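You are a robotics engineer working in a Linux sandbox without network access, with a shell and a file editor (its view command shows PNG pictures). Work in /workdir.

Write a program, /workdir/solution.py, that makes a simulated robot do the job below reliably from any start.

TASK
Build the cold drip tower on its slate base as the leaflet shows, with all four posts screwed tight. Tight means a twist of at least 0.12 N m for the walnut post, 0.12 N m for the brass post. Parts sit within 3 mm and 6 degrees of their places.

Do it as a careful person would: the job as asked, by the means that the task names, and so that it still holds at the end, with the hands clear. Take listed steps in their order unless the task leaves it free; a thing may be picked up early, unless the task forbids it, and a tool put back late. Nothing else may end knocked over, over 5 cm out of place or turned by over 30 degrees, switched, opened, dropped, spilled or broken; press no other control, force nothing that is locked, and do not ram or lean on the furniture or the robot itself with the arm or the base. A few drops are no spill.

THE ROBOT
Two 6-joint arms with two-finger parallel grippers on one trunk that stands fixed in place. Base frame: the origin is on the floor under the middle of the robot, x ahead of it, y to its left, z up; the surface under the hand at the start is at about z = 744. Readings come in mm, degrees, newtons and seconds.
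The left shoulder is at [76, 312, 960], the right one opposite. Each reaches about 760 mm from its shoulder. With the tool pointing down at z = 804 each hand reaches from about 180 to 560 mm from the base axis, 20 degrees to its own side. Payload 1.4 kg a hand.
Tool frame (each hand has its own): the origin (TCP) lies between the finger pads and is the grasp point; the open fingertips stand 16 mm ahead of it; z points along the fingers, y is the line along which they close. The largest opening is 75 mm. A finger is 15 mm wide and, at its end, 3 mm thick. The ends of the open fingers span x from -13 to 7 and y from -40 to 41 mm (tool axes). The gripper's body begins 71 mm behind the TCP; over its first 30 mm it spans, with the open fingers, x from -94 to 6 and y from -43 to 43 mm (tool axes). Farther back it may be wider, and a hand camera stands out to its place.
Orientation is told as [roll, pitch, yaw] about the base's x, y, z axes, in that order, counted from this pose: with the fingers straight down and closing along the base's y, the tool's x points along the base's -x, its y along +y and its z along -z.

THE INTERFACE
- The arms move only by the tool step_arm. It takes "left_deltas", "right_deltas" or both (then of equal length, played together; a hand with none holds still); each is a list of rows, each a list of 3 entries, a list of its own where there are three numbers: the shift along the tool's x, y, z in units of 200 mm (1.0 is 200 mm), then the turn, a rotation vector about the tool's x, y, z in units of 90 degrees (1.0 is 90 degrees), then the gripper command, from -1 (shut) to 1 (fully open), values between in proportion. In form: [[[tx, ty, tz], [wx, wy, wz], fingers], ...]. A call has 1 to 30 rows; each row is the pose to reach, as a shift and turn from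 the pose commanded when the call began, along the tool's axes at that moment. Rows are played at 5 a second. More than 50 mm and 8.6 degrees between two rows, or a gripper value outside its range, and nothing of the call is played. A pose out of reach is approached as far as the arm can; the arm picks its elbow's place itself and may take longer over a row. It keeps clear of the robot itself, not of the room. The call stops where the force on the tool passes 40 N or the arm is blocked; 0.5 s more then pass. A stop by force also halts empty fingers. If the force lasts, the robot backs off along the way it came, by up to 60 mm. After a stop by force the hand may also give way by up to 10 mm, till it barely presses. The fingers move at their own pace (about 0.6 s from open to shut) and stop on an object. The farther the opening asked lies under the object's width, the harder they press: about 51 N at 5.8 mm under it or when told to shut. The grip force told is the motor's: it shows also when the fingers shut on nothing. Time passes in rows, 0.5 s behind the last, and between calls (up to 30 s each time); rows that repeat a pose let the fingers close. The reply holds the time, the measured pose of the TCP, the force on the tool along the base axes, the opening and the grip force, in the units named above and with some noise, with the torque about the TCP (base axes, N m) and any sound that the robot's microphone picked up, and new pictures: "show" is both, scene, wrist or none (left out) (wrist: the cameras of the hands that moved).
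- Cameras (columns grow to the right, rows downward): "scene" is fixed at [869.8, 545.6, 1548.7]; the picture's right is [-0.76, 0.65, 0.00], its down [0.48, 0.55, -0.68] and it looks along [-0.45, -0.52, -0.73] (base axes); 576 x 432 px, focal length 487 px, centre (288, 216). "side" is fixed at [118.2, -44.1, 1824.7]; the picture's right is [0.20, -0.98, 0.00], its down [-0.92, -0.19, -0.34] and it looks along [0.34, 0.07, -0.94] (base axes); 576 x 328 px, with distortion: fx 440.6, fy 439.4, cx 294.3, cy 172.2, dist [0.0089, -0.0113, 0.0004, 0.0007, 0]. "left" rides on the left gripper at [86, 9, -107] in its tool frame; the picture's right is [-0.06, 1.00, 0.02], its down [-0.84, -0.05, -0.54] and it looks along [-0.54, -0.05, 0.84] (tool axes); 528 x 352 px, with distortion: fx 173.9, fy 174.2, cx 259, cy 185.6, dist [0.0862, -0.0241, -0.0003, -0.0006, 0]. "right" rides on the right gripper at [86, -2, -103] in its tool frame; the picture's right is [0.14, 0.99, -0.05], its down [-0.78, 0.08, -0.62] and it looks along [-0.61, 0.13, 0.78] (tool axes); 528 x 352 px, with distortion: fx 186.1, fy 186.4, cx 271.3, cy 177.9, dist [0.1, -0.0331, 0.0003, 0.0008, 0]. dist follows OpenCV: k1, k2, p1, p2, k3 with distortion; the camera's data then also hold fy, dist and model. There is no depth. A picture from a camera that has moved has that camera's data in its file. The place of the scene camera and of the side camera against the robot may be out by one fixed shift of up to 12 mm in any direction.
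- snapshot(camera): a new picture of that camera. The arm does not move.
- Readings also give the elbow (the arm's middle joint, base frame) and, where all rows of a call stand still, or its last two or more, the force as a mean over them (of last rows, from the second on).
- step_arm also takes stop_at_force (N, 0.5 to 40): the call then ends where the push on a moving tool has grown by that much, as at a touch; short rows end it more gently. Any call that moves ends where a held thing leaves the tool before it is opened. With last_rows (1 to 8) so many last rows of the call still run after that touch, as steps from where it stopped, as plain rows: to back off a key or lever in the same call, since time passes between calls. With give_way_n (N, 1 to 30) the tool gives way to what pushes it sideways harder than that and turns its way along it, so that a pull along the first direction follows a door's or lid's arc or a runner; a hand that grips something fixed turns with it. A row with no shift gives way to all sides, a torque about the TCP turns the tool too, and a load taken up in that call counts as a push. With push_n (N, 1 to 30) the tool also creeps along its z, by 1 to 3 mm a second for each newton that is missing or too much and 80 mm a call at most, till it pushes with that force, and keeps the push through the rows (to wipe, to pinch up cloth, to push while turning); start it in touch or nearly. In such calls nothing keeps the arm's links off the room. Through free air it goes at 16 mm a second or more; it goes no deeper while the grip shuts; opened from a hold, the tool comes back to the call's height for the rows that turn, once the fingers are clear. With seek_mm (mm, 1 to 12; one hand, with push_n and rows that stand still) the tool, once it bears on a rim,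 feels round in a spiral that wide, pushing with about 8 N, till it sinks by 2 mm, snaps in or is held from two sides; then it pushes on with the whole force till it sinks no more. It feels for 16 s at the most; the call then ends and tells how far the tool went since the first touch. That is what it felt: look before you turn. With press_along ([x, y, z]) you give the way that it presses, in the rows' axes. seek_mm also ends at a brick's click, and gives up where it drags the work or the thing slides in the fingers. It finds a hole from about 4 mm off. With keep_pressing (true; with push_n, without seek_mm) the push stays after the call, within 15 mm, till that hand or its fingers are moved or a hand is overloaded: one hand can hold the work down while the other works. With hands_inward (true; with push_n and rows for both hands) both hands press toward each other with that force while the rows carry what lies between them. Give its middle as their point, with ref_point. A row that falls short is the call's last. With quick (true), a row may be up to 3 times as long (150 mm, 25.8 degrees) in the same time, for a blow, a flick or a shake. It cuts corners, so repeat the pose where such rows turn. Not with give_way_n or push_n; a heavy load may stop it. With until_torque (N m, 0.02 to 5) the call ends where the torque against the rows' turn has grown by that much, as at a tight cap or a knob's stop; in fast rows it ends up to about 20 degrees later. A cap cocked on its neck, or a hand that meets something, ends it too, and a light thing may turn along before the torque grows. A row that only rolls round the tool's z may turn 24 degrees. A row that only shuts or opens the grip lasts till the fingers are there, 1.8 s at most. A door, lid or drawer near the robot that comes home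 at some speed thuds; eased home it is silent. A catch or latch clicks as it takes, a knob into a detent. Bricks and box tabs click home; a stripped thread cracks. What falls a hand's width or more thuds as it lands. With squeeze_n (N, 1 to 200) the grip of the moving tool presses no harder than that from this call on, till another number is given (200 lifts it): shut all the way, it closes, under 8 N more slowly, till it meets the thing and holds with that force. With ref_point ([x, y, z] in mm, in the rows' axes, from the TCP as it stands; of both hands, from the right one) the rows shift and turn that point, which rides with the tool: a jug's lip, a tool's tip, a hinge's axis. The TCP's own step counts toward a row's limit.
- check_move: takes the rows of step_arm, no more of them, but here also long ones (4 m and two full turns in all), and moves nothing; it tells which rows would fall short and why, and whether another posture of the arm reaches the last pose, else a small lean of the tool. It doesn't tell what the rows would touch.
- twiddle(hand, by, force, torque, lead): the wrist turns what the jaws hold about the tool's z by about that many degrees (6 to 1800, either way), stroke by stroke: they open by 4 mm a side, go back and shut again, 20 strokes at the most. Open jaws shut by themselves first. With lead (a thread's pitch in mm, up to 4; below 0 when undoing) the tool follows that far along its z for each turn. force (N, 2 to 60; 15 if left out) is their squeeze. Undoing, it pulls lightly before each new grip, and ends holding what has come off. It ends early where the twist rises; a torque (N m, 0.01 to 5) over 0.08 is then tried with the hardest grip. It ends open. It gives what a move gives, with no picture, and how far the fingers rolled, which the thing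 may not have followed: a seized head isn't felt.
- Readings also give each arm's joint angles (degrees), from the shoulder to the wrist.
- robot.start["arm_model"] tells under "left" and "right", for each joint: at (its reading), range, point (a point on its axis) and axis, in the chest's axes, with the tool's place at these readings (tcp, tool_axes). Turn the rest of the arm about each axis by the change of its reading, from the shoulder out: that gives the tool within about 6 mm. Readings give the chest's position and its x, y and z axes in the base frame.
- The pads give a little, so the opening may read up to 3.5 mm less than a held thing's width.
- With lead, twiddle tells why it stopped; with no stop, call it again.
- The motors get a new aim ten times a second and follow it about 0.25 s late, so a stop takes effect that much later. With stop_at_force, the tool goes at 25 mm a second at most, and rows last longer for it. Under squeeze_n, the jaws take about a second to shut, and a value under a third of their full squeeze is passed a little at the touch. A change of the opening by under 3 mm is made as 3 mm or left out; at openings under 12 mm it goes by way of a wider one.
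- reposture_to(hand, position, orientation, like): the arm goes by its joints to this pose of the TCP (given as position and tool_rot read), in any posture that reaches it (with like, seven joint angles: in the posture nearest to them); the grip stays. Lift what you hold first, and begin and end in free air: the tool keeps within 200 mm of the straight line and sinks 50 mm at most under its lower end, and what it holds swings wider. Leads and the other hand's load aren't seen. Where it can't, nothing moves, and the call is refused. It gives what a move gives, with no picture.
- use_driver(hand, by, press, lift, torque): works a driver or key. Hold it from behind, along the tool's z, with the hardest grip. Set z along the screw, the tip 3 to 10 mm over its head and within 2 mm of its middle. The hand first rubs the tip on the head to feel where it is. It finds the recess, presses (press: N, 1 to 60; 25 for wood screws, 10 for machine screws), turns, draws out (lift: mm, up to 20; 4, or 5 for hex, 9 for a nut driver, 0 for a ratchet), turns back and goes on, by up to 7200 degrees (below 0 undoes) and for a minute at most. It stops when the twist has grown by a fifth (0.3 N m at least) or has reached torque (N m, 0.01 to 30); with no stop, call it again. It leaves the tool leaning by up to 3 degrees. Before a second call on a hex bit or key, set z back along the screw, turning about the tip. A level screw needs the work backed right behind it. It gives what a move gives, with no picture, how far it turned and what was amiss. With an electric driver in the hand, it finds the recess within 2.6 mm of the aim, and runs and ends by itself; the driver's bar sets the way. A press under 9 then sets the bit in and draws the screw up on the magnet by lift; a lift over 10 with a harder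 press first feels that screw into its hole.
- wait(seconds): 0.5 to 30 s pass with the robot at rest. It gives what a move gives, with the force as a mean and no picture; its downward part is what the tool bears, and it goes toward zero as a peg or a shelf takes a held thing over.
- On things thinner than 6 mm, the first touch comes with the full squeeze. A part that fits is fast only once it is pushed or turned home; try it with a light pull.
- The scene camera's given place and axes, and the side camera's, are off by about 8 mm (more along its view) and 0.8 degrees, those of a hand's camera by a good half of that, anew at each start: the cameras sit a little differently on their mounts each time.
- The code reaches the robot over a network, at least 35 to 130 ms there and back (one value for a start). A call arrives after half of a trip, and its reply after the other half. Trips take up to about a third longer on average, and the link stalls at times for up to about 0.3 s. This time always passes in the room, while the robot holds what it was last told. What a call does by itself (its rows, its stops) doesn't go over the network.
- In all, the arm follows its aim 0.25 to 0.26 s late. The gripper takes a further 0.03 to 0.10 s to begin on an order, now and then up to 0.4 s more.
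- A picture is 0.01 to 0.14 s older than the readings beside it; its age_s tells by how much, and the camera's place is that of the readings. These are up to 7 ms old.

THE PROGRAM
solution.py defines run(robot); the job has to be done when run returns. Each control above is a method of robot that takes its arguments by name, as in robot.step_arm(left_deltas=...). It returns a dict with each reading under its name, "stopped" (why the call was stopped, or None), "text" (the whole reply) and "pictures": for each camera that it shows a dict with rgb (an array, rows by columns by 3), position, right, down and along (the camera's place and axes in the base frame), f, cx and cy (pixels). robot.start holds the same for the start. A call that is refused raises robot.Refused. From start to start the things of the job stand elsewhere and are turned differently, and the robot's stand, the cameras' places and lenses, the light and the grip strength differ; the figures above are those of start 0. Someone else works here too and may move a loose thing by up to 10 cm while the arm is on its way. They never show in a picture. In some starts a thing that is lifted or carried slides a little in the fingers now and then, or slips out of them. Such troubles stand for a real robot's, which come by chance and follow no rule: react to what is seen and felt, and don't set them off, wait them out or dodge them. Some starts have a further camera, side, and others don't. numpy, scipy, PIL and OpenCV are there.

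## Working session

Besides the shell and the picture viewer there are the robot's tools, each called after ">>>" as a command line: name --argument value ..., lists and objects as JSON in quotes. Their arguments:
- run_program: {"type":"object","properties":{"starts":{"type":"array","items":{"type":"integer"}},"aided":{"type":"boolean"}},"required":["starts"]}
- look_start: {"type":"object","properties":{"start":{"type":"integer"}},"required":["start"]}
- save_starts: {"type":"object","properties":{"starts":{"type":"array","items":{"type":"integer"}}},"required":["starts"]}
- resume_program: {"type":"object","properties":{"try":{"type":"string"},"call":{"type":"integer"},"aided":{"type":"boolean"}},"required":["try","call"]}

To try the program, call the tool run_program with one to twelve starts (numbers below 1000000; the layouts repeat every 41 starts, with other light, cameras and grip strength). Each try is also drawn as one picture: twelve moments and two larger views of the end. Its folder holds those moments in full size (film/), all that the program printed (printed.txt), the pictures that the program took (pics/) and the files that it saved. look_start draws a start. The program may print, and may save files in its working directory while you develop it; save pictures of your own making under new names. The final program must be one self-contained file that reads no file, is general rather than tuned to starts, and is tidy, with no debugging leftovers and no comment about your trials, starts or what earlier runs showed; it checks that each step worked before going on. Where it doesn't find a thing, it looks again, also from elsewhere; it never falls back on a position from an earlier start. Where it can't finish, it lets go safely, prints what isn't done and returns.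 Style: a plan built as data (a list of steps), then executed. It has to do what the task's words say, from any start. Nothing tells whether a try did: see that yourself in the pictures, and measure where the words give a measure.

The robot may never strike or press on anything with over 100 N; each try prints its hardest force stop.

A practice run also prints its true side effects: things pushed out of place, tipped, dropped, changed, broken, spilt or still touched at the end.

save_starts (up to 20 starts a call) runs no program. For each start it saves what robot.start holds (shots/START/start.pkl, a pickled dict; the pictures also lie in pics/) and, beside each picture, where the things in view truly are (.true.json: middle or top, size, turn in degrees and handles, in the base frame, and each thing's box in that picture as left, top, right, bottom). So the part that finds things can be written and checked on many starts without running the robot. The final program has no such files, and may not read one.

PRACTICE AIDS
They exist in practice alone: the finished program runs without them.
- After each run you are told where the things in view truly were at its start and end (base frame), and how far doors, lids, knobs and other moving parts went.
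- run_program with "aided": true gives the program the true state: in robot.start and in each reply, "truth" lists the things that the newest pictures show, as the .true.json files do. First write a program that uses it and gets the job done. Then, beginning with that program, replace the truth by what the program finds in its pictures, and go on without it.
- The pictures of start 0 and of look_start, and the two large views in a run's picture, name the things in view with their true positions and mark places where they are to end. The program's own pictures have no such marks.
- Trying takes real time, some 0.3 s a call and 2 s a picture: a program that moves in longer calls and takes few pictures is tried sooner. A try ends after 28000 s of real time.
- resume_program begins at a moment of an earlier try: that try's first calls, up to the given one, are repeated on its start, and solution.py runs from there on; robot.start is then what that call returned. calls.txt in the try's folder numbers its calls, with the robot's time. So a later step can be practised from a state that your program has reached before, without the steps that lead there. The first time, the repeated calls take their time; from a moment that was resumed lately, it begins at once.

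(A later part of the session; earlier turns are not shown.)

```bash
cd /workdir && cat src/c_vision.py
```

```text
# ---------------------------------------------------------------- pictures

ROBOT_SOLIDS = np.array([block((-160, -435, 0), (162, 435, 850)), block((-60, -60, 0), (60, 60, 1800))])


@dataclass
class Posture:
    """An arm's readings, and what turns them into true joint angles."""
    joints: np.ndarray
    opening: float
    terms: np.ndarray
    slack: np.ndarray


def error_terms(joints, command):
    """What each joint's error is made of: an offset, sag and play under its load, and backlash."""
    load = gravity_torques(joints)
    terms = [np.ones(6), load, np.tanh(load / 0.05), np.tanh((command - joints) / 0.4)]
    return np.hstack([np.diag(term) for term in terms])


def posture_of(hand, reply, command):
    joints = read_joints(hand, reply)
    return Posture(joints, reply[hand + "_gripper_width"], error_terms(joints, command), np.zeros(6))


TERM_SPREAD = np.array([[0.6, 0.9, 1.0, 3.0, 2.0, 2.5], [0.01, 0.07, 0.13, 0.45, 0.6, 0.5],
                        [0.01, 0.1, 0.1, 0.2, 0.2, 0.1], [0.2, 0.05, 0.05, 0.1, 0.15, 0.2]]).ravel()
MOUNT_SPREAD = np.array([2.7, 2.7, 5.3, 0.3, 0.3, 0.3])
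STAND_SPREAD = np.array([10.0, 3.5, 4.5, 0.25, 0.4, 0.1])
STAND_PITCH = -0.75
SLACK_SPREAD = np.array([0.1, 0.1, 0.1, 0.15, 0.15, 0.15])


class View:
    """A picture from a hand camera, with the postures of both arms at that time."""

    def __init__(self, hand, picture, postures):
        self.hand, self.postures, self.posture = hand, postures, postures[hand]
        self.rgb = np.asarray(picture["rgb"], np.uint8)
        self.smooth = cv2.GaussianBlur(self.rgb.astype(np.float32), (0, 0), 0.6)
        self.size = np.array(self.rgb.shape[1::-1])
        self.focus = np.array([picture["f"], picture.get("fy", picture["f"])])
        self.centre = np.array([picture["cx"], picture["cy"]]) - 0.5
        self.lens = np.array(picture.get("dist", np.zeros(5)), float)
        r2 = np.linspace(0, 3, 100) ** 2
        rising = 1 + 3 * self.lens[0] * r2 + 5 * self.lens[1] * r2 ** 2 > 0.5
        self.field = r2[np.cumprod(rising) > 0][-1]
        self.pose = np.eye(4)
        self.free = np.ones(self.rgb.shape[:2], np.uint8)

    @property
    def eye(self):
        return self.pose[:3, 3]

    def project(self, points):
        """Pixels of the points, and whether they fall inside the picture."""
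        local = (points - self.eye) @ self.pose[:3, :3]
        depth = np.maximum(local[..., 2], 1e-3)
        x, y = local[..., 0] / depth, local[..., 1] / depth
        r2 = x * x + y * y
        ahead = r2 < self.field
        r2 = np.minimum(r2, self.field)
        k1, k2, p1, p2 = self.lens[:4]
        gain = 1 + r2 * (k1 + k2 * r2) + 2 * (p1 * y + p2 * x) * ahead
        pixels = np.stack([x * gain + p2 * r2, y * gain + p1 * r2], axis=-1) * self.focus + self.centre
        return pixels, ahead & np.all((pixels > 2) & (pixels < self.size - 3), axis=-1)

    def rays(self, pixels):
        """Directions of the pixels in the camera's frame."""
        flat = ((pixels - self.centre) / self.focus).reshape(-1, 1, 2)
        flat = cv2.undistortPointsIter(flat, np.eye(3), self.lens, None, None, (3, 30, 1e-7))
        return unit(np.c_[flat[:, 0], np.ones(len(flat))])

    def lookup(self, image, pixels):
        index = np.clip(np.rint(pixels), 0, self.size - 1).astype(int)
        return image[index[..., 1], index[..., 0]]

    def sees(self, points):
        pixels, inside = self.project(points)
        return pixels, inside & (self.lookup(self.free, pixels) > 0)

    def colours(self, pixels):
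        spots = pixels.reshape(len(pixels), -1, 2).astype(np.float32)
        found = cv2.remap(self.smooth, spots, None, cv2.INTER_CUBIC, borderMode=cv2.BORDER_REPLICATE)
        return found.reshape(pixels.shape[:-1] + (3,))

    def mask_gripper(self, tool, margin):
        self.free[:] = 1
        for corners in gripper_hulls(self.posture.opening):
            pixels = np.clip(self.project(placed(tool, corners))[0], -3000, 3000)
            cv2.fillConvexPoly(self.free, cv2.convexHull(np.rint(pixels).astype(np.int32)), 0)
        self.free = cv2.erode(self.free, np.ones((2 * margin + 1,) * 2, np.uint8))

    def trace(self, samples):
        """Edge samples in the picture: pixels, outward normals, length per mm, and trust."""
        points = samples[..., 0, :]
        pixels = self.project(points)[0]
        along, first, second = ((self.project(points + 0.1 * samples[..., k, :])[0] - pixels) * 10
                                for k in (1, 2, 3))
        normals = unit(along)[..., ::-1] * (1, -1)
        first, second = np.sum(first * normals, axis=-1), np.sum(second * normals, axis=-1)
        normals *= np.where(first + second > 0, -1, 1)[..., None]
        border = first * second > 0
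        narrow = np.minimum(np.abs(first), np.abs(second))
        broad = np.maximum(np.abs(first), np.abs(second))
        trust = np.where(border, np.clip(broad / 4, 0.2, 1), 0.6 * np.clip(narrow - 3, 0, 1))
        return pixels, normals, norm(along), trust, border


class Sighting:
    """The edges that a view shows near the expected outline of one thing."""

    PEAKS = 4
    NOISE = 0.55

    def __init__(self, view, samples, spacing, origin, links, covariance, least_reach):
        pixels, normals, stretch, trust, border = view.trace(samples)
        keep = trust > 0.1
        self.pixels, self.normals, self.points = pixels[keep], normals[keep], samples[keep, 0]
        self.border = border[keep]
        self.trust = (trust * np.minimum(stretch * spacing / 2.5, 1))[keep]
        gradient = np.stack([np.sum((view.project(self.points + 0.1 * axis)[0] - self.pixels) * self.normals, axis=1)
                             for axis in np.eye(3)], axis=1) * 10
        arms = self.points - origin
        self.slopes = np.c_[gradient, np.cross(arms, gradient) * RAD, np.sum(arms * gradient, axis=1) / 100,
                            self.normals, self.border]
        self.view, self.links = view, links
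        own = self.slopes[:, :7]
        doubt = np.sqrt(np.sum(own @ (links @ covariance @ links.T) * own, axis=1))
        self.doubt = max(np.percentile(doubt, 80) if keep.any() else 0, least_reach)
        self.moved = np.zeros(len(own))
        self.looseness = 0.2 + 0.3 * min(self.doubt, 3)
        self.support = 0.0

    def search(self):
        """Find the strongest edges across the outline and slide the outline onto them."""
        reach = min(np.ceil(2.5 * self.doubt + 2), 14)
        steps = np.arange(-reach - 1, reach + 1.1, 0.5)
        sideways = self.normals[:, ::-1] * (1, -1)
        grid = (self.pixels[:, None, None] + self.normals[:, None, None] * steps[:, None, None]
                + sideways[:, None, None] * np.array([-1.2, 0, 1.2])[:, None])
        strip = self.view.colours(grid)
        line = strip.mean(axis=2)
        rise = norm(line[:, 2:] - line[:, :-2])
        slant = norm(strip[:, 1:-1, 2] - strip[:, 1:-1, 0]) / 2.4
        before, here, after = rise[:, :-2], rise[:, 1:-1], rise[:, 2:]
        strength = here ** 2 / (here ** 2 + 16) / (1 + (2.2 * slant[:, 1:-1] / (here + 1)) ** 4)
        strength *= here / (cv2.dilate(rise, np.ones((1, 13), np.uint8))[:, 1:-1] + 1e-6)
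        strength *= (here > before) & (here >= after)
        place = steps[2:-2] + 0.25 * (after - before) / np.maximum(2 * here - before - after, 1e-6)
        best = np.argsort(-strength, axis=1)[:, :self.PEAKS]
        self.strengths = np.take_along_axis(strength, best, axis=1)
        self.offsets = np.clip(np.take_along_axis(place, best, axis=1), -20, 20)
        if self.doubt > 0.7:
            span = np.arange(-reach + 2, reach - 1.9)
            slides = np.array(list(product(span, span)))
            fit = self._matches(slides @ self.normals.T, 1.0).max(axis=-1) @ self.trust / self.trust.sum()
            self.moved = self.normals @ slides[np.argmax(fit - 0.015 * norm(slides) ** 2 / self.doubt ** 2)]

    def _matches(self, moved, width):
        return self.strengths * np.exp(-0.5 * ((self.offsets - moved[..., None]) / width) ** 2)

    def equations(self, width):
        """Normal equations for the state, with this picture's own small shift and blur taken out."""
        matches = self._matches(self.moved, width)
        total = matches.sum(axis=1) + 1e-9
        aims = np.sum(matches * self.offsets, axis=1) / total
        weighted = self.slopes.T * (self.trust * total / (total + 0.15) / self.NOISE ** 2)
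        matrix, vector = weighted @ self.slopes, weighted @ aims
        own = matrix[7:, 7:] + np.diag(np.array([self.looseness, self.looseness, 0.15]) ** -2)
        self.own = np.linalg.solve(own, np.c_[matrix[7:, :7], vector[7:]])
        reduced = np.c_[matrix[:7, :7], vector[:7]] - matrix[:7, 7:] @ self.own
        return reduced[:, :7], reduced[:, 7]

    def follow(self, step):
        change = self.links @ step
        own = self.own[:, 7] - self.own[:, :7] @ change
        self.moved = self.slopes @ np.r_[change, own]
        self.looseness = np.sqrt(0.12 ** 2 + 0.35 * own[:2] @ own[:2])
        matches = self._matches(self.slopes[:, :7] @ change, 0.9).max(axis=1)
        weights = self.trust * np.where(self.border, 1, 0.3)
        self.support = np.minimum(1.5 * matches, 1) @ weights / weights.sum()


# ------------------------------------------------------------- world model

HELD_DRIFT = np.array([0.4, 0.25, 0.4, 0.2, 0.4, 0.2])
BUILT_DRIFT = np.array([0.12, 0.12, 0.08, 0.03, 0.03, 0.05])
LOOSE_DRIFT = np.array([0.5, 0.5, 0.02, 0.005, 0.005, 0.3])


@dataclass(eq=False)
class Thing:
    """A part; its pose is in the frame of the hand that holds it, or of the thing it is built on."""
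    shape: Shape
    pose: np.ndarray
    slot: slice
    holder: str = None
    parent: "Thing" = None
    seat: "Seat" = None


@dataclass
class Seat:
    """Where a part is to stand: a pose on each of its supports.

    The part enters its fit at the height `entry` over that place, is free of
    everything at `clear`, and may be let go at `drop`.
    """
    supports: list
    pose: np.ndarray
    entry: float = 0.0
    clear: float = 0.0
    drop: float = 0.0


class World:
    """One joint estimate of the arms' errors, the cameras' mounts, the parts' scale and poses."""

    ARM = len(TERM_SPREAD)
    SCALE = 0

    def __init__(self, start):
        self.scale = 1.0
        self.base = self.top = self.bare = self.clutter = self.pegs = None
        self.things, self.phantoms = [], []
        self.greys = {}
        self.covariance = np.array([[2.5 ** 2]])
        self.errors, self.stands, self.mounts = {}, {}, {}
        self.error_slots, self.stand_slots, self.mount_slots = {}, {}, {}
        for hand in SIDE:
            picture = start["pictures"][hand]
            camera = shift(picture["position"])
            axes = np.transpose([picture["right"], picture["down"], picture["along"]])
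            camera[:3, :3] = Rotation.from_matrix(axes).as_matrix()
            self.mounts[hand] = inverse(read_pose(hand, start)) @ camera
            self.errors[hand] = np.zeros(self.ARM)
            self.stands[hand] = STANDS[hand] @ turn(EY, STAND_PITCH)
            self.error_slots[hand] = self._new_slot(TERM_SPREAD)
            self.stand_slots[hand] = self._new_slot(STAND_SPREAD)
            self.mount_slots[hand] = self._new_slot(MOUNT_SPREAD, attitude_of(self.mounts[hand]))

    @property
    def table(self):
        return self.base.pose[2, 3]

    def _new_slot(self, spread, axes=np.eye(4)):
        slot = slice(len(self.covariance), len(self.covariance) + len(spread))
        self.covariance = np.pad(self.covariance, (0, len(spread)))
        self.loosen(slot, spread, axes)
        return slot

    def loosen(self, slot, spread, axes=np.eye(4)):
        """Add doubt to a slot; for a pose, along and about the axes of a frame set off from its origin."""
        turning = np.eye(len(spread))
        if len(spread) == 6:
            turning = twist_transfer(axes[:3, 3], np.zeros(3)) @ np.kron(np.eye(2), axes[:3, :3])
        self.covariance[slot, slot] += turning @ np.diag(np.square(spread)) @ turning.T

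    def add(self, shape, pose, spread):
        self.things.append(Thing(shape, pose, self._new_slot(spread)))
        return self.things[-1]

    def reset(self, thing, pose, spread, axes=np.eye(4), holder=None, parent=None):
        thing.pose, thing.holder, thing.parent, thing.seat = pose, holder, parent, None
        self.covariance[thing.slot] = 0
        self.covariance[:, thing.slot] = 0
        self.loosen(thing.slot, spread, axes)

    def drift(self, things):
        """Allow for what may have changed since the last pictures."""
        for hand in SIDE:
            self.loosen(self.error_slots[hand], 0.015 * TERM_SPREAD)
        for thing in things:
            self.loosen(thing.slot, HELD_DRIFT if thing.holder else BUILT_DRIFT if thing.parent else LOOSE_DRIFT)

    def true_joints(self, hand, posture):
        return posture.joints + posture.terms @ self.errors[hand] + posture.slack

    def frames(self, hand, posture):
        return link_frames(self.stands[hand], self.true_joints(hand, posture))

    def tool(self, hand, posture):
        return self.frames(hand, posture)[6]

    def carrier(self, thing, postures=None):
        """The frame in which a thing's pose is kept."""
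        if thing.holder:
            return self.tool(thing.holder, postures[thing.holder])
        return self.pose_of(thing.parent, postures) if thing.parent else np.eye(4)

    def pose_of(self, thing, postures=None):
        return self.carrier(thing, postures) @ thing.pose

    def goal(self, seat):
        """The pose of a seat; between two supports it lies along their line."""
        poses = [self.pose_of(support) @ seat.pose for support in seat.supports]
        if len(poses) == 1:
            return aligned(poses[0], rotated(aligned(self.pose_of(seat.supports[0]), EZ), seat.pose[:3, 2]))
        return shift(np.mean(poses, axis=0)[:3, 3]) @ turn(EZ, heading((poses[0] - poses[1])[:3, 3]))

    def solids(self, shape, pose):
        return shape.solids * (1, 1, 1, self.scale) @ inverse(pose)

    def aim(self, view, margin=2):
        """Set the view's camera pose and gripper mask from the present estimate."""
        tool = self.tool(view.hand, view.posture)
        view.pose = tool @ self.mounts[view.hand]
        view.mask_gripper(tool, margin)

    def outline(self, shape, poses, eye, stride):
        """Edge samples of a shape at each pose, in the base frame."""
        eyes = np.einsum("nij,ni->nj", poses[:, :3, :3], eye - poses[:, :3, 3]) / self.scale
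        samples, seen = shape.outline(eyes, stride)
        samples = rotated(poses[:, None], samples) * self.scale
        samples[:, :, 0] += poses[:, None, :3, 3]
        return samples, seen

    def behind_other_arm(self, view, points):
        hand = OTHER[view.hand]
        posture = view.postures[hand]
        balls = arm_balls(self.frames(hand, posture), hand_balls(posture.opening, self.mounts[hand]))
        centres, spots = balls[:, :3] - view.eye, points - view.eye
        along = unit(spots) @ centres.T
        crossed = norm(centres) ** 2 - along ** 2 < (balls[:, 3] + 3) ** 2
        return np.any(crossed & (along > 0) & (along < norm(spots)[..., None] + 3), axis=-1)


class Adjustment:
    """Least-squares update of the world model from a set of views."""

    def __init__(self, world, views):
        self.world, self.views = world, views
        self.postures = list({id(p): p for view in views for hand, p in view.postures.items()
                              if hand == view.hand or any(t.holder == hand for t in world.things)}.values())
        self.known = len(world.covariance)
        self.covariance = np.pad(world.covariance, (0, 6 * len(self.postures)))
        self.covariance[self.known:, self.known:] = np.diag(np.tile(SLACK_SPREAD ** 2, len(self.postures)))
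        self.prior = self.information = np.linalg.inv(self.covariance)
        self.gone = np.concatenate([np.zeros(self.known)] + [p.slack for p in self.postures])
        self.before = [(world, name, copy(getattr(world, name))) for name in ("scale", "errors", "stands", "mounts", "covariance")]
        self.before += [(t, "pose", t.pose) for t in world.things] + [(p, "slack", p.slack) for p in self.postures]

    def undo(self):
        for owner, name, value in self.before:
            setattr(owner, name, copy(value))

    def _slack_slot(self, posture):
        first = self.known + 6 * [id(p) for p in self.postures].index(id(posture))
        return slice(first, first + 6)

    def tool_links(self, hand, posture):
        """How the tool twists about the base's origin as the state changes."""
        frames = self.world.frames(hand, posture)
        slope = twist_transfer(frames[6, :3, 3], np.zeros(3)) @ jacobian(frames)
        links = self.rider_links(np.eye(4), self.world.stands[hand], self.world.stand_slots[hand])
        links[:, self.world.error_slots[hand]] = slope @ posture.terms
        links[:, self._slack_slot(posture)] = slope
        return links

    def rider_links(self, tool, pose, slot):
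        """The same for something whose pose is kept in the tool's frame."""
        links = np.zeros((6, len(self.gone)))
        links[:, slot] = twist_transfer((tool @ pose)[:3, 3], np.zeros(3)) @ np.kron(np.eye(2), tool[:3, :3])
        return links

    def thing_links(self, thing, postures):
        links = self.rider_links(self.world.carrier(thing, postures), thing.pose, thing.slot)
        if thing.holder:
            return links + self.tool_links(thing.holder, postures[thing.holder])
        return links + self.thing_links(thing.parent, postures) if thing.parent else links

    def mount_links(self, view):
        world = self.world
        return self.rider_links(world.tool(view.hand, view.posture), world.mounts[view.hand],
                                world.mount_slots[view.hand])

    def solve(self, terms):
        """The step of the state that best meets the (links, matrix, vector) terms."""
        matrix, vector = self.prior.copy(), -self.prior @ self.gone
        for links, own_matrix, own_vector in terms:
            used = np.flatnonzero(links.any(axis=0))
            links = links[:, used]
            matrix[np.ix_(used, used)] += links.T @ own_matrix @ links
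            vector[used] += links.T @ own_vector
        self.information = matrix
        return np.linalg.solve(matrix, vector)

    def apply(self, step):
        world = self.world
        self.gone += step
        world.scale *= 1 + step[world.SCALE] / 100
        for hand in SIDE:
            world.errors[hand] = world.errors[hand] + step[world.error_slots[hand]]
            world.stands[hand] = twisted(world.stands[hand], step[world.stand_slots[hand]])
            world.mounts[hand] = twisted(world.mounts[hand], step[world.mount_slots[hand]])
        for thing in world.things:
            thing.pose = twisted(thing.pose, step[thing.slot])
        for posture in self.postures:
            posture.slack = posture.slack + step[self._slack_slot(posture)]
        self.covariance = np.linalg.inv(self.information)
        known = self.covariance[:self.known, :self.known]
        world.covariance = (known + known.T) / 2
        for view in self.views:
            world.aim(view)

    def _sighting(self, view, samples, spacing, origin, links, scaled, least_reach):
        links = np.r_[twist_transfer(np.zeros(3), origin) @ links, np.zeros((1, len(self.gone)))]
        links[6, self.world.SCALE] = scaled
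        sighting = Sighting(view, samples, spacing, origin, links, self.covariance, least_reach)
        if sighting.trust.sum() < 3:
            return None
        sighting.search()
        return sighting

    def _finger_sightings(self, view, least_reach):
        tool = self.world.tool(view.hand, view.posture)
        samples = rotated(tool, finger_edges(view.posture.opening))
        samples[:, 0] += tool[:3, 3]
        samples = samples[view.project(samples[:, 0])[1]]
        yield None, self._sighting(view, samples, EDGE_STEP, tool[:3, 3], -self.mount_links(view), 0, least_reach)

    def _thing_sightings(self, view, things, least_reach):
        world = self.world
        camera_links = self.tool_links(view.hand, view.posture) + self.mount_links(view)
        poses = {thing: world.pose_of(thing, view.postures) for thing in world.things}
        middles = {t: placed(poses[t], EZ * t.shape.height / 2) - view.eye for t in world.things}
        sizes = {t: np.arcsin(min(1, 1.1 * np.hypot(t.shape.radius, t.shape.height / 2) / norm(middles[t])))
                 for t in world.things}
        for thing in things:
            pose, distance = poses[thing], norm(middles[thing])
            if distance > 3.4 * view.focus[0] + 100 or middles[thing] @ view.pose[:3, 2] < 0:
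                continue
            stride = max(1, int(2.0 * distance / view.focus[0] / EDGE_STEP))
            samples, seen = world.outline(thing.shape, pose[None], view.eye, stride)
            samples = samples[seen & view.sees(samples[:, :, 0])[1]]
            if len(samples) < 4:
                continue
            blockers = [world.solids(t.shape, poses[t]) for t in world.things
                        if t is not thing and not t.shape.clear
                        and unit(middles[t]) @ unit(middles[thing]) > np.cos(sizes[t] + sizes[thing])]
            samples = samples[~hidden(np.concatenate(blockers + [ROBOT_SOLIDS]), samples[:, 0], view.eye, 0.8)
                              & ~world.behind_other_arm(view, samples[:, 0])]
            links = self.thing_links(thing, view.postures) - camera_links
            yield thing, self._sighting(view, samples, EDGE_STEP * stride, pose[:3, 3], links, 1, least_reach)

    def fit_edges(self, things, fingers=False, rounds=2):
        """Fit the outlines of the things; returns the sightings of each."""
        found = []
        for view in self.views:
            self.world.aim(view)
        for count in range(rounds):
            least_reach = 0.3 if count else 0.6
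            found = [pair for view in self.views for pair in self._thing_sightings(view, things, least_reach)]
            if fingers:
                found += [pair for view in self.views for pair in self._finger_sightings(view, least_reach)]
            found = [(thing, sighting) for thing, sighting in found if sighting]
            for width in (1.0, 0.7, 0.6) if count else (1.8, 1.4, 1.1, 0.9, 0.7):
                step = self.solve((s.links, *s.equations(width)) for _, s in found)
                for _, sighting in found:
                    sighting.follow(step)
            self.apply(step)
        return {thing: [s for t, s in found if t is thing] for thing in things + [None]}

    def fit_features(self, matches):
        """Make matched picture features agree with the cameras' poses."""
        for width in (0.08, 0.05, 0.03, 0.015, 0.008, 0.005, 0.003, 0.003):
            links = {view: twist_transfer(np.zeros(3), view.eye)
                     @ (self.tool_links(view.hand, view.posture) + self.mount_links(view)) for view in self.views}
            terms = []
            for first, second, a, b in matches:
                a, b, line = rotated(first.pose, a), rotated(second.pose, b), first.eye - second.eye
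                normal = np.cross(a, b)
                turn_a, turn_b = np.cross(a, np.cross(b, line)), np.cross(b, np.cross(line, a))
                size = np.hypot(norm(turn_a), norm(turn_b))
                miss = normal @ line / size
                normal -= np.outer(normal @ unit(line), unit(line))
                slopes = np.c_[normal, turn_a * RAD, -normal, turn_b * RAD] / size[:, None]
                weighted = slopes.T / (1 + (miss / width) ** 2) ** 2 / max(width, 0.012) ** 2
                terms.append((np.r_[links[first], links[second]], weighted @ slopes, -weighted @ miss))
            self.apply(self.solve(terms))


def match_features(world, views):
    """Pairs of views with the rays of the features that both show."""
    detector = cv2.SIFT_create(900, contrastThreshold=0.012, enable_precise_upscale=True)
    features = {}
    for view in views:
        world.aim(view, margin=8)
        keys, codes = detector.detectAndCompute(cv2.cvtColor(view.rgb, cv2.COLOR_RGB2GRAY), view.free)
        if len(keys) > 10:
            rays = view.rays(np.array([key.pt for key in keys]))
            spots = placed(view.pose, rays * 2000)
            keep = view.project(spots)[1] & ~world.behind_other_arm(view, spots)
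            if keep.sum() > 10:
                features[view] = rays[keep], np.sqrt(codes / codes.sum(axis=1, keepdims=True))[keep]
    matches = []
    for first, second in combinations(features, 2):
        likeness = features[first][1] @ features[second][1].T
        partner = likeness.argmax(axis=1)
        gaps = 1 + np.partition(-likeness, 1, axis=1)[:, :2]
        good = (gaps[:, 0] < 0.6 * gaps[:, 1]) & (likeness.argmax(axis=0)[partner] == np.arange(len(partner)))
        if good.sum() >= 10 and norm(first.eye - second.eye) > 30:
            matches.append((first, second, features[first][0][good], features[second][0][partner[good]]))
    return matches


def fit_mount(world, views):
    """Locate a camera on its hand by the fingers, which stand still while the background blurs."""
    view = copy(views[0])
    view.smooth = np.mean([other.smooth for other in views], axis=0)
    view.pose = world.mounts[view.hand]
    samples = finger_edges(view.posture.opening)
    across = 1.5 * view.trace(samples)[1]
    span = np.arange(-10, 11)
    shifts = rotated(view.pose, list(product(span, span, 2 * span)))
    pixels, inside = view.project(samples[:, 0] - shifts[:, None])
    rise = np.log((view.colours(pixels + across).sum(axis=-1) + 60) / (view.colours(pixels - across).sum(axis=-1) + 60))
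    adjustment = Adjustment(world, [view])
    step = np.zeros(len(adjustment.gone))
    step[world.mount_slots[view.hand]][:3] = shifts[np.argmax(np.sum(rise * inside, axis=1))]
    adjustment.apply(step)
    return adjustment.fit_edges([], fingers=True, rounds=4)[None][0].support
```

```bash
cd /workdir && cat src/e_motion.py src/g_plan.py src/h_looking.py
```

```text
# ------------------------------------------------------------------ motion

DEAD_BAND = np.array([0.45, 1.3, 1.2, 1.0, 0.75, 0.85])
DRAG = np.array([0.4, 0.9, 0.85, 0.7, 0.7, 0.8])
DROOP = np.array([0, 0.42, 0, 0.25, 0, 0])
SHAKE = DEAD_BAND * (1, 1, -1, 1, 1, 1)
FADING = np.r_[np.linspace(1.6, 0.4, 12), 0]
MOST_ROWS = 30


def tool_pose(place, azimuth, tilt):
    """The tool at a place, with its fingers tilted from straight down toward the azimuth."""
    return shift(place) @ turn(EZ, azimuth) @ turn(EY, 180 - np.asarray(tilt))


def line_between(start, end, count):
    return twisted(start, np.outer(np.arange(1, count + 1) / count, twist_between(start, end)))


def row_sizes(poses):
    """Each step between the poses, as a share of what one row may do."""
    steps = inverse(poses[:-1]) @ poses[1:]
    return np.maximum(norm(steps[:, :3, 3]) / 50, Rotation.from_matrix(steps[:, :3, :3]).magnitude() / RAD / 8.6)


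class Arms:
    """Moves the soft, sticky arms to true poses, and takes their cameras' pictures."""

    def __init__(self, robot, world):
        self.robot, self.world = robot, world
        self.commands = {hand: read_joints(hand, robot.start) for hand in SIDE}
        self.openings = dict.fromkeys(SIDE, FULL_OPENING)
        self.droops = dict.fromkeys(SIDE, DROOP)
        self.postures = {hand: posture_of(hand, robot.start, self.commands[hand]) for hand in SIDE}
        self.reply, self.views, self.adrift = robot.start, {}, set()

    def joints(self, hand):
        return self.world.true_joints(hand, self.postures[hand])

    def tool(self, hand):
        return self.world.tool(hand, self.postures[hand])

    def offsets(self, hand):
        """How much the true joint angles exceed the readings."""
        return self.postures[hand].terms @ self.world.errors[hand]

    def readings_for(self, hand, joints):
        """What the joints read when they truly stand at these angles."""
        errors, slack = self.world.errors[hand], self.postures[hand].slack
        readings = joints - self.offsets(hand)
        return np.array([true - error_terms(near, near) @ errors - slack for true, near in zip(joints, readings)])

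    def move(self, hand, commands, **options):
        """Send joint commands as rows."""
        fingers = float(np.clip(2 * self.openings[hand] / FULL_OPENING - 1, -1, 1))
        way = np.array([self.commands[hand], *commands])
        counts = (row_sizes(forward(STANDS[hand], way)) / 0.95).astype(int)
        commands = np.concatenate([np.linspace(a, b, count + 2)[1:] for a, b, count in zip(way, way[1:], counts)])
        for first in range(0, len(commands), MOST_ROWS):
            part = commands[first:first + MOST_ROWS]
            moves = inverse(forward(STANDS[hand], self.commands[hand])) @ forward(STANDS[hand], part)
            twists = [twist_between(np.eye(4), move) for move in moves]
            rows = [[(twist[:3] / 200).tolist(), (twist[3:] / 90).tolist(), fingers] for twist in twists]
            try:
                self.reply = self.robot.step_arm(**{hand + "_deltas": rows}, **options)
            except self.robot.Refused as refusal:
                raise Failed(f"a move of the {hand} arm was refused: {refusal}") from refusal
            stopped = self.reply["stopped"] or ("out of reach" if "out of reach" in self.reply["text"] else None)
            self.commands[hand] = read_joints(hand, self.reply) if stopped else part[-1]
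            for side, old in list(self.postures.items()):
                self.postures[side] = new = posture_of(side, self.reply, self.commands[side])
                new.slack = old.slack * np.exp(-(norm(new.joints - old.joints) / 25) ** 2)
            if stopped:
                self.adrift.add(hand)
                raise Failed(f"the {hand} arm was stopped: {stopped}")

    def _leading(self, hand, joints):
        """Commands that run ahead of a way through true joint angles by the joints' friction."""
        readings = self.readings_for(hand, joints)
        anchor, pull, commands = self.postures[hand].joints, np.zeros(6), []
        for reading in readings:
            moving = np.abs(reading - anchor) > 0.05
            pull, anchor = np.where(moving, np.sign(reading - anchor), pull), np.where(moving, reading, anchor)
            commands.append(reading + pull * DRAG - self.droops[hand])
        return commands

    def travel(self, hand, corners, pace=0.62):
        """Go through true joint angles, easing in and out."""
        corners = [self.joints(hand), *corners]
        way = np.concatenate([np.linspace(a, b, 40) for a, b in zip(corners, corners[1:])])
        gone = np.r_[0, np.cumsum(row_sizes(forward(STANDS[hand], way)) + 1e-6)]
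        count = int(gone[-1] / pace) + 3
        speeds = np.minimum(np.minimum(np.arange(count), np.arange(count)[::-1]) + 1, 3)
        marks = np.cumsum(speeds) / speeds.sum() * gone[-1]
        commands = self._leading(hand, np.transpose([np.interp(marks, gone, column) for column in way.T]))
        self.move(hand, commands + commands[-1:])

    def follow(self, hand, poses):
        commands = self._leading(hand, backward(self.world.stands[hand], poses))
        self.move(hand, commands + commands[-1:])

    def glide(self, hand, *poses, step=8.0):
        """Go along straight lines through true poses."""
        way = [self.tool(hand)]
        for pose in poses:
            twist = twist_between(way[-1], pose)
            way.extend(line_between(way[-1], pose, int(max(norm(twist[:3]) / step, norm(twist[3:]) / min(step, 7))) + 1))
        self.follow(hand, np.array(way[1:]))

    def _shake(self, hand, goals, sizes):
        """Go through joint readings with a shake that frees the joints from their friction; returns the miss."""
        self.move(hand, goals - self.droops[hand] + np.outer(sizes * np.resize((1, 1, -1, -1), len(sizes)), SHAKE))
        return self.postures[hand].joints - goals[-1]

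    def settle(self, hand, pose, learning=0.0):
        """Come to rest on a nearby pose; in free air the miss tells how the arm droops."""
        miss = self._shake(hand, self.readings_for(hand, backward(self.world.stands[hand], pose[None])), FADING)
        self.droops[hand] = self.droops[hand] + learning * np.clip(miss, -1, 1)
        return miss

    def lower(self, hand, pose, depth, circling=0.0):
        """Sink slowly from a pose, feeling round in a small circle."""
        count = min(21, int(depth * (2 if circling else 1)) + 2)
        sizes = np.r_[np.full(count, FADING[2]), FADING[4:]]
        shares = np.minimum(np.arange(1, len(sizes) + 1) / count, 1)
        offsets = turn(EZ, 52 * np.arange(len(sizes)))[:, :3, 0] * (circling * (shares < 1))[:, None]
        poses = shift(offsets - np.outer(shares * depth, EZ)) @ pose
        self._shake(hand, self.readings_for(hand, backward(self.world.stands[hand], poses)), sizes)

    def resume(self, hand):
        """After a stop, find out what the arm's command is by shaking about it."""
        if hand in self.adrift:
            self.adrift.remove(hand)
            self._shake(hand, [self.commands[hand] + self.droops[hand]], FADING)
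            self.commands[hand] = self.postures[hand].joints - self.droops[hand]

    def grip(self, hand, opening, **options):
        self.openings[hand] = opening
        self.move(hand, [self.postures[hand].joints - self.droops[hand]] * (6 if opening == 0 else 3), **options)
        return self.postures[hand].opening

    def look(self, hand):
        picture = self.robot.snapshot(camera=hand)["pictures"][hand]
        self.views[hand] = view = View(hand, picture, dict(self.postures))
        self.world.aim(view)
        return view
# -------------------------------------------------------------------- plan

@dataclass(frozen=True)
class Step:
    """Put a part on earlier ones, at x and z in their frames; the other heights are those of a Seat."""
    name: str
    shape: Shape
    on: list
    x: float
    z: float
    entry: float
    clear: float = 0.0
    drop: float = 0.0
    screwed: bool = False


GLASS_FLOOR = 16.0
PLAN = [
    Step("cork coaster", COASTER, ["base"], 0, BASE_TOP, 3.5, drop=4),
    Step("first walnut post", WALNUT_POST, ["base"], WALNUT_X, BASE_TOP, 11, drop=4, screwed=True),
    Step("second walnut post", WALNUT_POST, ["base"], -WALNUT_X, BASE_TOP, 11, drop=4, screwed=True),
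    Step("glass server", SERVER, ["cork coaster"], 0, COASTER.height, 0),
    Step("long deck", LONG_DECK, ["first walnut post", "second walnut post"], 0, WALNUT_TOP, 10.5),
    Step("first brass post", BRASS_POST, ["long deck"], BRASS_X, DECK_TOP, 11, drop=4, screwed=True),
    Step("second brass post", BRASS_POST, ["long deck"], -BRASS_X, DECK_TOP, 11, drop=4, screwed=True),
    Step("lower seat ring", RING, ["long deck"], 0, DECK_TOP - 7.5, 7.5, drop=5),
    Step("amber glass", AMBER_GLASS, ["lower seat ring"], 0, RING.height - 13.4, 13.4),
    Step("white filter", FILTER, ["amber glass"], 0, GLASS_FLOOR, AMBER_GLASS.height - GLASS_FLOOR, drop=3),
    Step("drip spreader", SPREADER, ["amber glass"], 0, AMBER_GLASS.height - 4.2, 4.2, drop=3),
    Step("short deck", SHORT_DECK, ["first brass post", "second brass post"], 0, BRASS_TOP, 23),
    Step("upper seat ring", RING, ["short deck"], 0, DECK_TOP - 7.5, 7.5, drop=5),
    Step("blue glass", BLUE_GLASS, ["upper seat ring"], 0, RING.height - 13.4, 13.4),
    Step("drip nozzle", NOZZLE, ["blue glass"], 0, GLASS_FLOOR - 27, 27, BLUE_GLASS.height - GLASS_FLOOR + 27, drop=17),
    Step("walnut cover", COVER, ["blue glass"], 0, BLUE_GLASS.height - 4.5, 4.5),
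    Step("first finial", FINIAL, ["first brass post"], 0, BRASS_TOP + DECK_TOP, 11, drop=3),
    Step("second finial", FINIAL, ["second brass post"], 0, BRASS_TOP + DECK_TOP, 11, drop=3),
]
# ----------------------------------------------------------------- looking

# Places in free air from which the left hand surveys the table: x, y, z, azimuth and tilt.
LOOKOUTS = [(270, 440, 945, 0, 0), (400, 450, 940, -20, 5), (490, 400, 940, -60, 10), (480, 260, 940, 0, 20),
            (520, 330, 940, 60, 15), (370, 250, 940, 40, 0), (260, 250, 940, 0, -5), (260, 60, 940, -10, 0),
            (380, 60, 940, -70, 0), (470, 100, 940, 40, 10), (520, 60, 1000, -30, 45), (450, 150, 1080, -50, 40)]
REST = (260, 460, 1000, 30, 0)
LEAST_SHARE, GONE_SHARE = 0.5, 0.3
NEAR = 140.0


def lookout(hand, x, y, z, azimuth, tilt):
    return tool_pose((x, y * SIDE[hand], z), azimuth * SIDE[hand], tilt)


class Watcher:
    """Brings the hand cameras to where they see something, and keeps the world model true."""

    def __init__(self, world, arms, planner):
        self.world, self.arms, self.planner = world, arms, planner
        self.least_share = LEAST_SHARE
        self.forgotten = []

    def route(self, hand, pose):
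        return self.planner.route(hand, backward(self.world.stands[hand], pose))

    def go(self, hand, pose):
        corners = self.route(hand, pose) or self.route(hand, pose)
        if not corners:
            raise Failed(f"no free way was found for the {hand} arm")
        self.arms.travel(hand, corners)

    def park(self, hand):
        rest = lookout(hand, *REST)
        if norm(twist_between(self.arms.tool(hand), rest)) > 45:
            self.go(hand, rest)
        if self.arms.openings[hand] < FULL_OPENING and hand in self.free_hands():
            self.arms.grip(hand, FULL_OPENING)

    def free_hands(self):
        return [hand for hand in SIDE if all(thing.holder != hand for thing in self.world.things)]

    def middle(self, thing):
        return placed(self.world.pose_of(thing, self.arms.postures), EZ * thing.shape.height * self.world.scale / 2)

    def survey(self, shapes):
        views = []
        for hand in sorted(SIDE, key=lambda hand: -self.arms.tool(hand)[2, 3]):
            tool = self.arms.tool(hand)
            self.arms.glide(hand, raised(tool, max(0, 960 - tool[2, 3])), lookout(hand, *REST), step=30)
        for hand, place in product(SIDE, LOOKOUTS + [REST]):
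            try:
                self.arms.glide(hand, lookout(hand, *place), step=35)
            except Failed:
                self.arms.resume(hand)
            views.append(self.arms.look(hand))
        survey(self.world, views, shapes)
        self.world.covariance *= 4

    def watch(self, hand, target, eyes, steepness, lowest=75, other_way=()):
        """Bring a camera to see the target, clear of the other hand's way; returns whether that was possible."""
        other = OTHER[hand]
        joints = [self.arms.joints(other)] + [backward(self.world.stands[other], pose) for pose in other_way]
        other_arm = self.planner.balls_at(other, np.array(joints)).reshape(-1, 4)
        for _ in range(3):
            viewpoint = self.planner.viewpoint(hand, target, other_arm, eyes, steepness, lowest)
            corners = viewpoint is not None and self.planner.route(hand, viewpoint)
            if corners:
                self.arms.travel(hand, corners)
                return True
        return False

    def observe(self, hands, wanted):
        """Take pictures and fit the wanted things and their neighbours; returns the shown shares."""
        things = [t for t in self.world.things if t in wanted
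                  or norm((self.middle(t) - self.middle(wanted[0]))[:2]) < NEAR + t.shape.radius]
        return track(self.world, [self.arms.look(hand) for hand in hands], things, wanted, self.least_share)

    def expect(self, hands, wanted):
        """The same, but the wanted things have to be there."""
        shares = self.observe(hands, wanted)
        for thing in wanted:
            if shares.get(thing, 1) < self.least_share - (0.15 if thing.holder or thing.parent else 0):
                raise Missed(thing)

    def look_around(self, where):
        views, target = [], np.r_[where[:2], self.world.table + 30]
        for hand in self.free_hands():
            if where[1] * SIDE[hand] > -200 or len(self.free_hands()) == 1:
                for steepness in (75, 45, 60, 45):
                    if self.watch(hand, target, [view.eye for view in views], steepness, lowest=170):
                        views.append(self.arms.look(hand))
                self.park(hand)
        return views

    def look_everywhere(self):
        views = []
        for hand in self.free_hands():
            for place in LOOKOUTS + self.planner.random.uniform(-1, 1, (len(LOOKOUTS), 5)) * (30, 60, 10, 30, 5):
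                joints = backward(self.world.stands[hand], lookout(hand, *place))
                if (self.planner.room(hand, joints) > 3
                        and self.planner.clearance(hand, joints, self.planner.tool_balls(hand)) > 1.5 * TRAVEL_GAP):
                    self.go(hand, lookout(hand, *place))
                    views.append(self.arms.look(hand))
            self.park(hand)
        return views

    def forget(self, thing):
        """Take a thing out of the world; a place that has misled twice is passed over from then on."""
        self.world.things.remove(thing)
        ghost = Thing(thing.shape, self.world.pose_of(thing, self.arms.postures), thing.slot)
        if any(t.shape is ghost.shape and norm((t.pose - ghost.pose)[:3, 3]) < 12 for t in self.forgotten):
            self.world.phantoms.append(ghost)
        self.forgotten.append(ghost)

    def seek(self, shapes, where=None):
        """Look for parts around a place, or all over the table."""
        for hand in self.free_hands():
            self.park(hand)
        views = self.look_everywhere() if where is None else self.look_around(where)
        if views and shapes == [BASE]:
            find_base_again(Finder(self.world, views))
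        elif views:
            find_parts(Finder(self.world, views), shapes, where)

    def inspect(self, thing, hand, eyes, loose):
        """Whether a part is where it is believed to be; it and its loose neighbours are sought anew if not."""
        where, shares = self.middle(thing), {}
        for looker, steepness in ((hand, 45), (hand, 70), (OTHER[hand], 45)):
            self.park(OTHER[looker])
            if self.watch(looker, where, eyes, steepness, lowest=100):
                shares = self.observe([looker], [thing])
                eyes = [self.arms.views[looker].eye]
            if thing in shares and not GONE_SHARE < shares[thing] < self.least_share:
                break
        there = shares.get(thing, 0) >= self.least_share
        gone = [t for t in loose if (not there if t is thing else shares.get(t, 1) < GONE_SHARE)]
        for other in gone:
            self.forget(other)
        if gone:
            self.seek([other.shape for other in gone], where)
        return there
```

```bash
cd /workdir && cat src/i_building.py
```

```text
# ---------------------------------------------------------------- building

ATTEMPTS = 9
FEELING = [0.4, 0.9, 1.4, 1.4, 2.0, 2.0]
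MOST_TURNS = 7
LIGHT_SQUEEZE, FIRM_SQUEEZE = 17, 42
TIGHT_TWIST = 0.16


class Builder:
    """Carries out the steps of the plan."""

    def __init__(self, robot):
        self.world = World(robot.start)
        self.arms = Arms(robot, self.world)
        self.planner = Planner(self.world, self.arms)
        self.watcher = Watcher(self.world, self.arms, self.planner)
        self.built = {}
        self.grasp = None

    def begin(self):
        self.watcher.survey([step.shape for step in PLAN])
        self.built["base"] = base = self.world.base
        if base.pose[0, 0] < 0:
            base.pose = base.pose @ turn(EZ, 180)

    def carry_out(self, step):
        """Do one step; each failure is followed by a fresh and somewhat different attempt."""
        failures = []
        for _ in range(ATTEMPTS):
            self.planner.whim = min(len(failures), 4)
            self.watcher.least_share = LEAST_SHARE - 0.03 * min(len(failures), 5)
            try:
                if failures:
                    self.recover(failures)
                if step.name not in self.built:
                    self.bring(step)
                if step.name in self.built:
                    if step.screwed:
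                        self.screw(step)
                    return
            except Failed as failure:
                failures.append(failure)
        raise failures[-1] if failures else Failed(f"no hand can bring the {step.name} to its place")

    def seat_of(self, step):
        scale = self.world.scale
        return Seat([self.built[name] for name in step.on], shift(np.array([step.x, 0, step.z]) * scale),
                    step.entry * scale, step.clear * scale, step.drop)

    def loose(self):
        return [t for t in self.world.things if t.shape in GRIPS and t not in self.built.values()]

    def misfit(self, thing, seat):
        """How far a thing is beside and above a seat, and by what angle it is askew."""
        pose = inverse(self.world.goal(seat)) @ self.world.pose_of(thing, self.arms.postures)
        offset = rotated(self.world.goal(seat), pose[:3, 3])
        turned = 0 if thing.shape.round else abs((heading(pose[:, 0]) + 90) % 180 - 90)
        return norm(offset[:2]), offset[2], max(lean(pose), turned)

    def is_seated(self, thing, seat, proud=0.0):
        beside, above, askew = self.misfit(thing, seat)
        return beside < 2.3 and -4 < above < 2.5 + proud and askew < 4.5

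    def bring(self, step):
        """Carry the step's part to its seat, or to a resting place on the way."""
        seat = self.seat_of(step)
        spares = [self.seat_of(later) for later in PLAN[PLAN.index(step) + 1:][:1] if later.shape is step.shape]
        grasp = self.grasp or self.choose(step.shape, seat, spares)
        thing, proud = grasp.thing, step.drop if step.screwed else 0
        if not self.grasp and not self.is_seated(thing, seat, proud):
            self.pick(grasp)
        if self.grasp:
            self.put(thing, grasp.seat)
        if self.is_seated(thing, seat, proud):
            self.built[step.name] = thing
            self.attach(thing, seat, self.misfit(thing, seat)[1], (0.6, 0.6, 0.8, 0.2, 0.2, 0.4))
        elif grasp.seat.supports == seat.supports and norm((grasp.seat.pose - seat.pose)[:3, 3]) < 5:
            raise Failed(f"the {step.name} does not sit in its place")

    def choose(self, shape, seat, spares):
        """A grasp of a loose part of this shape that has just been seen from nearby."""
        for _ in range(4):
            things = [t for t in self.loose() if t.shape is shape]
            if not things:
                self.watcher.seek([shape])
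                if all(t.shape is not shape for t in self.loose()):
                    self.world.phantoms = []
                    break
                continue
            grasp = max((self.planner.grasp(t, seat, spares) for t in things),
                        key=lambda grasp: grasp.merit + 100 * bool(grasp.thing.seat))
            eye = (self.world.pose_of(grasp.thing) @ grasp.way[0] @ self.world.mounts[grasp.hand])[:3, 3]
            if self.watcher.inspect(grasp.thing, grasp.hand, [eye], self.loose()):
                return self.planner.grasp(grasp.thing, seat, spares)
        raise Failed(f"the {shape.name} was not found")

    def pick(self, grasp):
        world, arms, thing, hand, grip = self.world, self.arms, grasp.thing, grasp.hand, grasp.grip
        if not np.isfinite(grasp.merit):
            raise Failed(f"no hand can take the {thing.shape.name} to its place")

        def stance(back=0.0):
            return backed(world.pose_of(thing) @ grasp.way[0], back)

        self.watcher.park(OTHER[hand])
        arms.grip(hand, grip.opening(world.scale, PICK_SPARE))
        self.watcher.go(hand, stance(BACK))
        self.watcher.expect([hand], [thing])
        arms.glide(hand, stance(BACK - 12), stance(16))
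        arms.settle(hand, stance(16), learning=0.5)
        self.watcher.expect([hand], [thing])
        for _ in range(3):
            arms.settle(hand, stance())
            if norm((stance() - arms.tool(hand))[:3, 3]) < 2.2:
                break
        width = arms.grip(hand, 0, squeeze_n=grip.squeeze)
        if abs(width - grip.width * world.scale) > 4:
            raise Failed(f"the fingers did not close on the {thing.shape.name}")
        miss = twist_between(np.eye(4), inverse(arms.tool(hand)) @ stance()) * (1, 0, 1, 0, 1, 0)
        way, held = world.pose_of(thing) @ grasp.way, twisted(np.eye(4), miss) @ inverse(grasp.way[0])
        spread = (1.5, 1.2, 1.5, 4, 2, 3) if grip.aside else (1.5, 0.6, 1.5, 1, 2.5, 1)
        world.reset(thing, held, spread, shift(EZ * grip.bite - held[:3, 3]), holder=hand)
        self.grasp = grasp
        arms.glide(hand, *way[1:], step=5)
        self.check_grip()
        self.watcher.expect([hand], [thing])

    def is_gripping(self):
        return self.arms.postures[self.grasp.hand].opening > self.grasp.grip.width * self.world.scale - 5

    def check_grip(self):
        if not self.is_gripping():
            raise Failed(f"the {self.grasp.thing.shape.name} slipped out of the fingers")

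    def tool_for(self, thing, near, goal):
        """The tool's pose that brings the held thing to the goal, turned as little as may be from `near`."""
        pose = aligned(near @ thing.pose, goal[:3, 2])
        if not thing.shape.round:
            pose = goal @ turn(EZ, 180 * (pose[:3, 0] @ goal[:3, 0] < 0))
        return shift(goal[:3, 3] - pose[:3, 3]) @ pose @ inverse(thing.pose)

    def arrive(self, hand, seat, way):
        """Bring the hand to the start of its way in, and the other hand to watch; returns those that can see."""
        world, watcher, other = self.world, self.watcher, OTHER[hand]
        start = inverse(world.goal(seat)) @ way[0]

        def watch():
            return watcher.watch(other, raised(world.goal(seat), seat.entry + 8)[:3, 3],
                                 [(way[-2] @ world.mounts[hand])[:3, 3]], 25,
                                 other_way=[*way, raised(way[0], 15), backed(way[-1], BACK)])

        watching = watch()
        if watching:
            watcher.expect([other], seat.supports)
        if not watching or watcher.route(hand, world.goal(seat) @ start) is None:
            watcher.park(other)
            watching = False
        watcher.go(hand, world.goal(seat) @ start)
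        return [hand, other] if watching or watch() else [hand]

    def put(self, thing, seat):
        """Lower the held thing into a seat under the eyes of both cameras, and let go."""
        world, arms, watcher, hand = self.world, self.arms, self.watcher, thing.holder
        way = self.planner.way_in(thing, seat)
        if way is None:
            raise Failed(f"the {thing.shape.name} cannot be put down the way it is held")

        def tool(height):
            return self.tool_for(thing, way[-1], raised(world.goal(seat), height))

        def look():
            self.check_grip()
            watcher.expect(hands, [thing] + seat.supports)
            return self.misfit(thing, seat)

        hands = self.arrive(hand, seat, way)
        world.loosen(thing.slot, (1.5, 0.2, 1.5, 0.5, 2, 0.5), shift(-thing.pose[:3, 3]))
        look()
        if seat.clear:
            way = way @ inverse(way[-1]) @ tool(seat.drop)
            arms.settle(hand, way[0], learning=0.6)
            look()
            arms.glide(hand, *way[1:-2])
        arms.settle(hand, tool(seat.entry + 10), learning=0.7)
        look()
        for circling in FEELING:
            for learning in (0.4, 0.25):
                arms.settle(hand, tool(seat.entry + 6), learning)
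                if look()[0] < 0.7:
                    break
            arms.lower(hand, tool(seat.entry + 3), 9, circling * (seat.entry > seat.drop))
            beside, above, _ = look()
            if above < seat.entry - 3 or (seat.entry < 5.5 and beside < 1.3 and above < max(2.5, 1.5 * seat.drop)):
                break
        else:
            raise Failed(f"the {thing.shape.name} did not go into its place")
        for extra in (3, 3, 3, 4, 6, 9):
            if above < 2 or (above < seat.drop + 1.5 and seat.drop > 3.5):
                break
            arms.lower(hand, tool(above), min(18, above + extra - seat.drop * (seat.drop > 8)))
            above = look()[1]
        self.let_go(thing, seat, above)
        arms.glide(hand, backed(arms.tool(hand), BACK), step=6)
        watcher.expect(hands, [thing])

    def attach(self, thing, seat, height, spread):
        """Note that a thing stands at this height over a seat."""
        parent = seat.supports[0] if len(seat.supports) == 1 else seat.supports[0].parent
        pose = raised(self.world.goal(seat), height)
        self.world.reset(thing, inverse(self.world.pose_of(parent)) @ pose, spread, parent=parent)

    def let_go(self, thing, seat, above):
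        hand = thing.holder
        self.arms.grip(hand, self.planner.widest_opening(thing))
        self.arms.droops[hand], self.grasp = DROOP, None
        self.attach(thing, seat, min(max(above, 0), 6) / 2, (1.5, 1.5, 2.5, 2, 2, 1))
        thing.seat = seat

    def screw(self, step):
        """Run a post down in light strokes, each begun with a firm twist, until that twist meets resistance."""
        world, arms, post = self.world, self.arms, self.built[step.name]
        opening = GRIPS[post.shape][0].opening(world.scale, 22)
        hand, holds = self.planner.sweep(post, opening)

        def stroke():
            return shift(world.pose_of(post)[:3, 3]) @ holds

        def look():
            world.loosen(post.slot, (0, 0, 0.8, 0, 0, 0))
            world.loosen(world.base.slot, 2 * LOOSE_DRIFT)
            self.watcher.expect([hand], [post, post.parent])

        def twist():
            arms.follow(hand, stroke()[[1, 2, 2]])
            return arms.reply[hand + "_torque"][2]

        self.watcher.park(OTHER[hand])
        self.watcher.go(hand, backed(stroke()[0], BACK))
        arms.grip(hand, opening)
        look()
        idle = []
        for _ in range(3):
            arms.glide(hand, stroke()[0])
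            idle.append(twist())
        arms.glide(hand, stroke()[0])
        tight, turned = 0, 0
        while tight < 2 and turned < MOST_TURNS * 360:
            look()
            arms.grip(hand, 0, squeeze_n=FIRM_SQUEEZE)
            tight = tight + 1 if twist() - np.mean(idle) > TIGHT_TWIST else 0
            if not tight:
                arms.grip(hand, 0, squeeze_n=LIGHT_SQUEEZE)
                arms.follow(hand, stroke()[3:])
            arms.grip(hand, opening)
            back = stroke()[:2 if tight else -1][::-1]
            arms.follow(hand, back)
            turned += STROKE_STEP * len(back)
        arms.glide(hand, backed(stroke()[0], BACK))
        look()
        if self.watcher.watch(hand, self.watcher.middle(post), [arms.views[hand].eye], 20):
            look()
        if tight < 2 or not self.is_seated(post, self.seat_of(step)):
            raise Failed(f"the {step.name} did not come tight")

    def recover(self, failures):
        """Bring the hands into free air after a failure, and look for what has been lost."""
        world, arms, watcher, failure = self.world, self.arms, self.watcher, failures[-1]
        lost = None
        if self.grasp:
            thing, hand, seat = self.grasp.thing, self.grasp.hand, self.grasp.seat
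            arms.grip(hand, 0)
            if not self.is_gripping():
                if self.misfit(thing, seat)[0] < 10:
                    self.attach(thing, seat, 0, (3, 3, 3, 4, 4, 2))
                    thing.seat = seat
                else:
                    lost = thing.shape, watcher.middle(thing)
                    world.things.remove(thing)
                arms.droops[hand], self.grasp = DROOP, None
        for hand in SIDE:
            self.withdraw(hand)
        if lost:
            watcher.seek([lost[0]], lost[1])
        elif isinstance(failure, Missed) and failure.thing in self.built.values():
            if self.grasp:
                watcher.park(self.grasp.hand)
            watcher.seek([BASE], world.base.pose[:3, 3])
        elif self.grasp and len(failures) % 2 == 0:
            self.set_down()

    def withdraw(self, hand):
        arms, planner = self.arms, self.planner
        empty = hand in self.watcher.free_hands()
        if empty and arms.openings[hand] == 0:
            arms.grip(hand, min(FULL_OPENING, arms.postures[hand].opening + RELEASE_SPARE))
        if planner.clearance(hand, arms.joints(hand), planner.tool_balls(hand)) < 8:
            poses = backed(arms.tool(hand), np.linspace(BACK, 8, 7)) if empty else raised(arms.tool(hand), np.linspace(LIFT, 5, 5))
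            poses = poses[planner.room(hand, backward(self.world.stands[hand], poses)) > 1]
            if len(poses):
                arms.glide(hand, poses[0], step=6)
        arms.resume(hand)

    def set_down(self):
        """Put the held thing on any free place."""
        thing = self.grasp.thing
        for lying in (False, True):
            for seat in self.planner.resting_places(thing, lying):
                if self.planner.way_in(thing, seat) is not None:
                    self.grasp.seat = seat
                    return self.put(thing, seat)
        raise Failed(f"no place was found to set the {thing.shape.name} down")

    def finish(self):
        """Leave the hands empty and clear of the work."""
        for _ in range(3):
            try:
                for hand in SIDE:
                    self.withdraw(hand)
                if self.grasp and self.is_gripping():
                    self.set_down()
                for hand in SIDE:
                    self.watcher.park(hand)
                return
            except Failed as failure:
                print(f"While clearing the hands: {failure}.")


def run(robot):
    builder, steps = Builder(robot), list(PLAN)
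    try:
        builder.begin()
        while steps:
            builder.carry_out(steps[0])
            steps.pop(0)
    except Failed as failure:
        print(f"Stopped, because {failure}. Not done: {', '.join(step.name for step in steps)}.")
    if builder.built:
        builder.finish()
```

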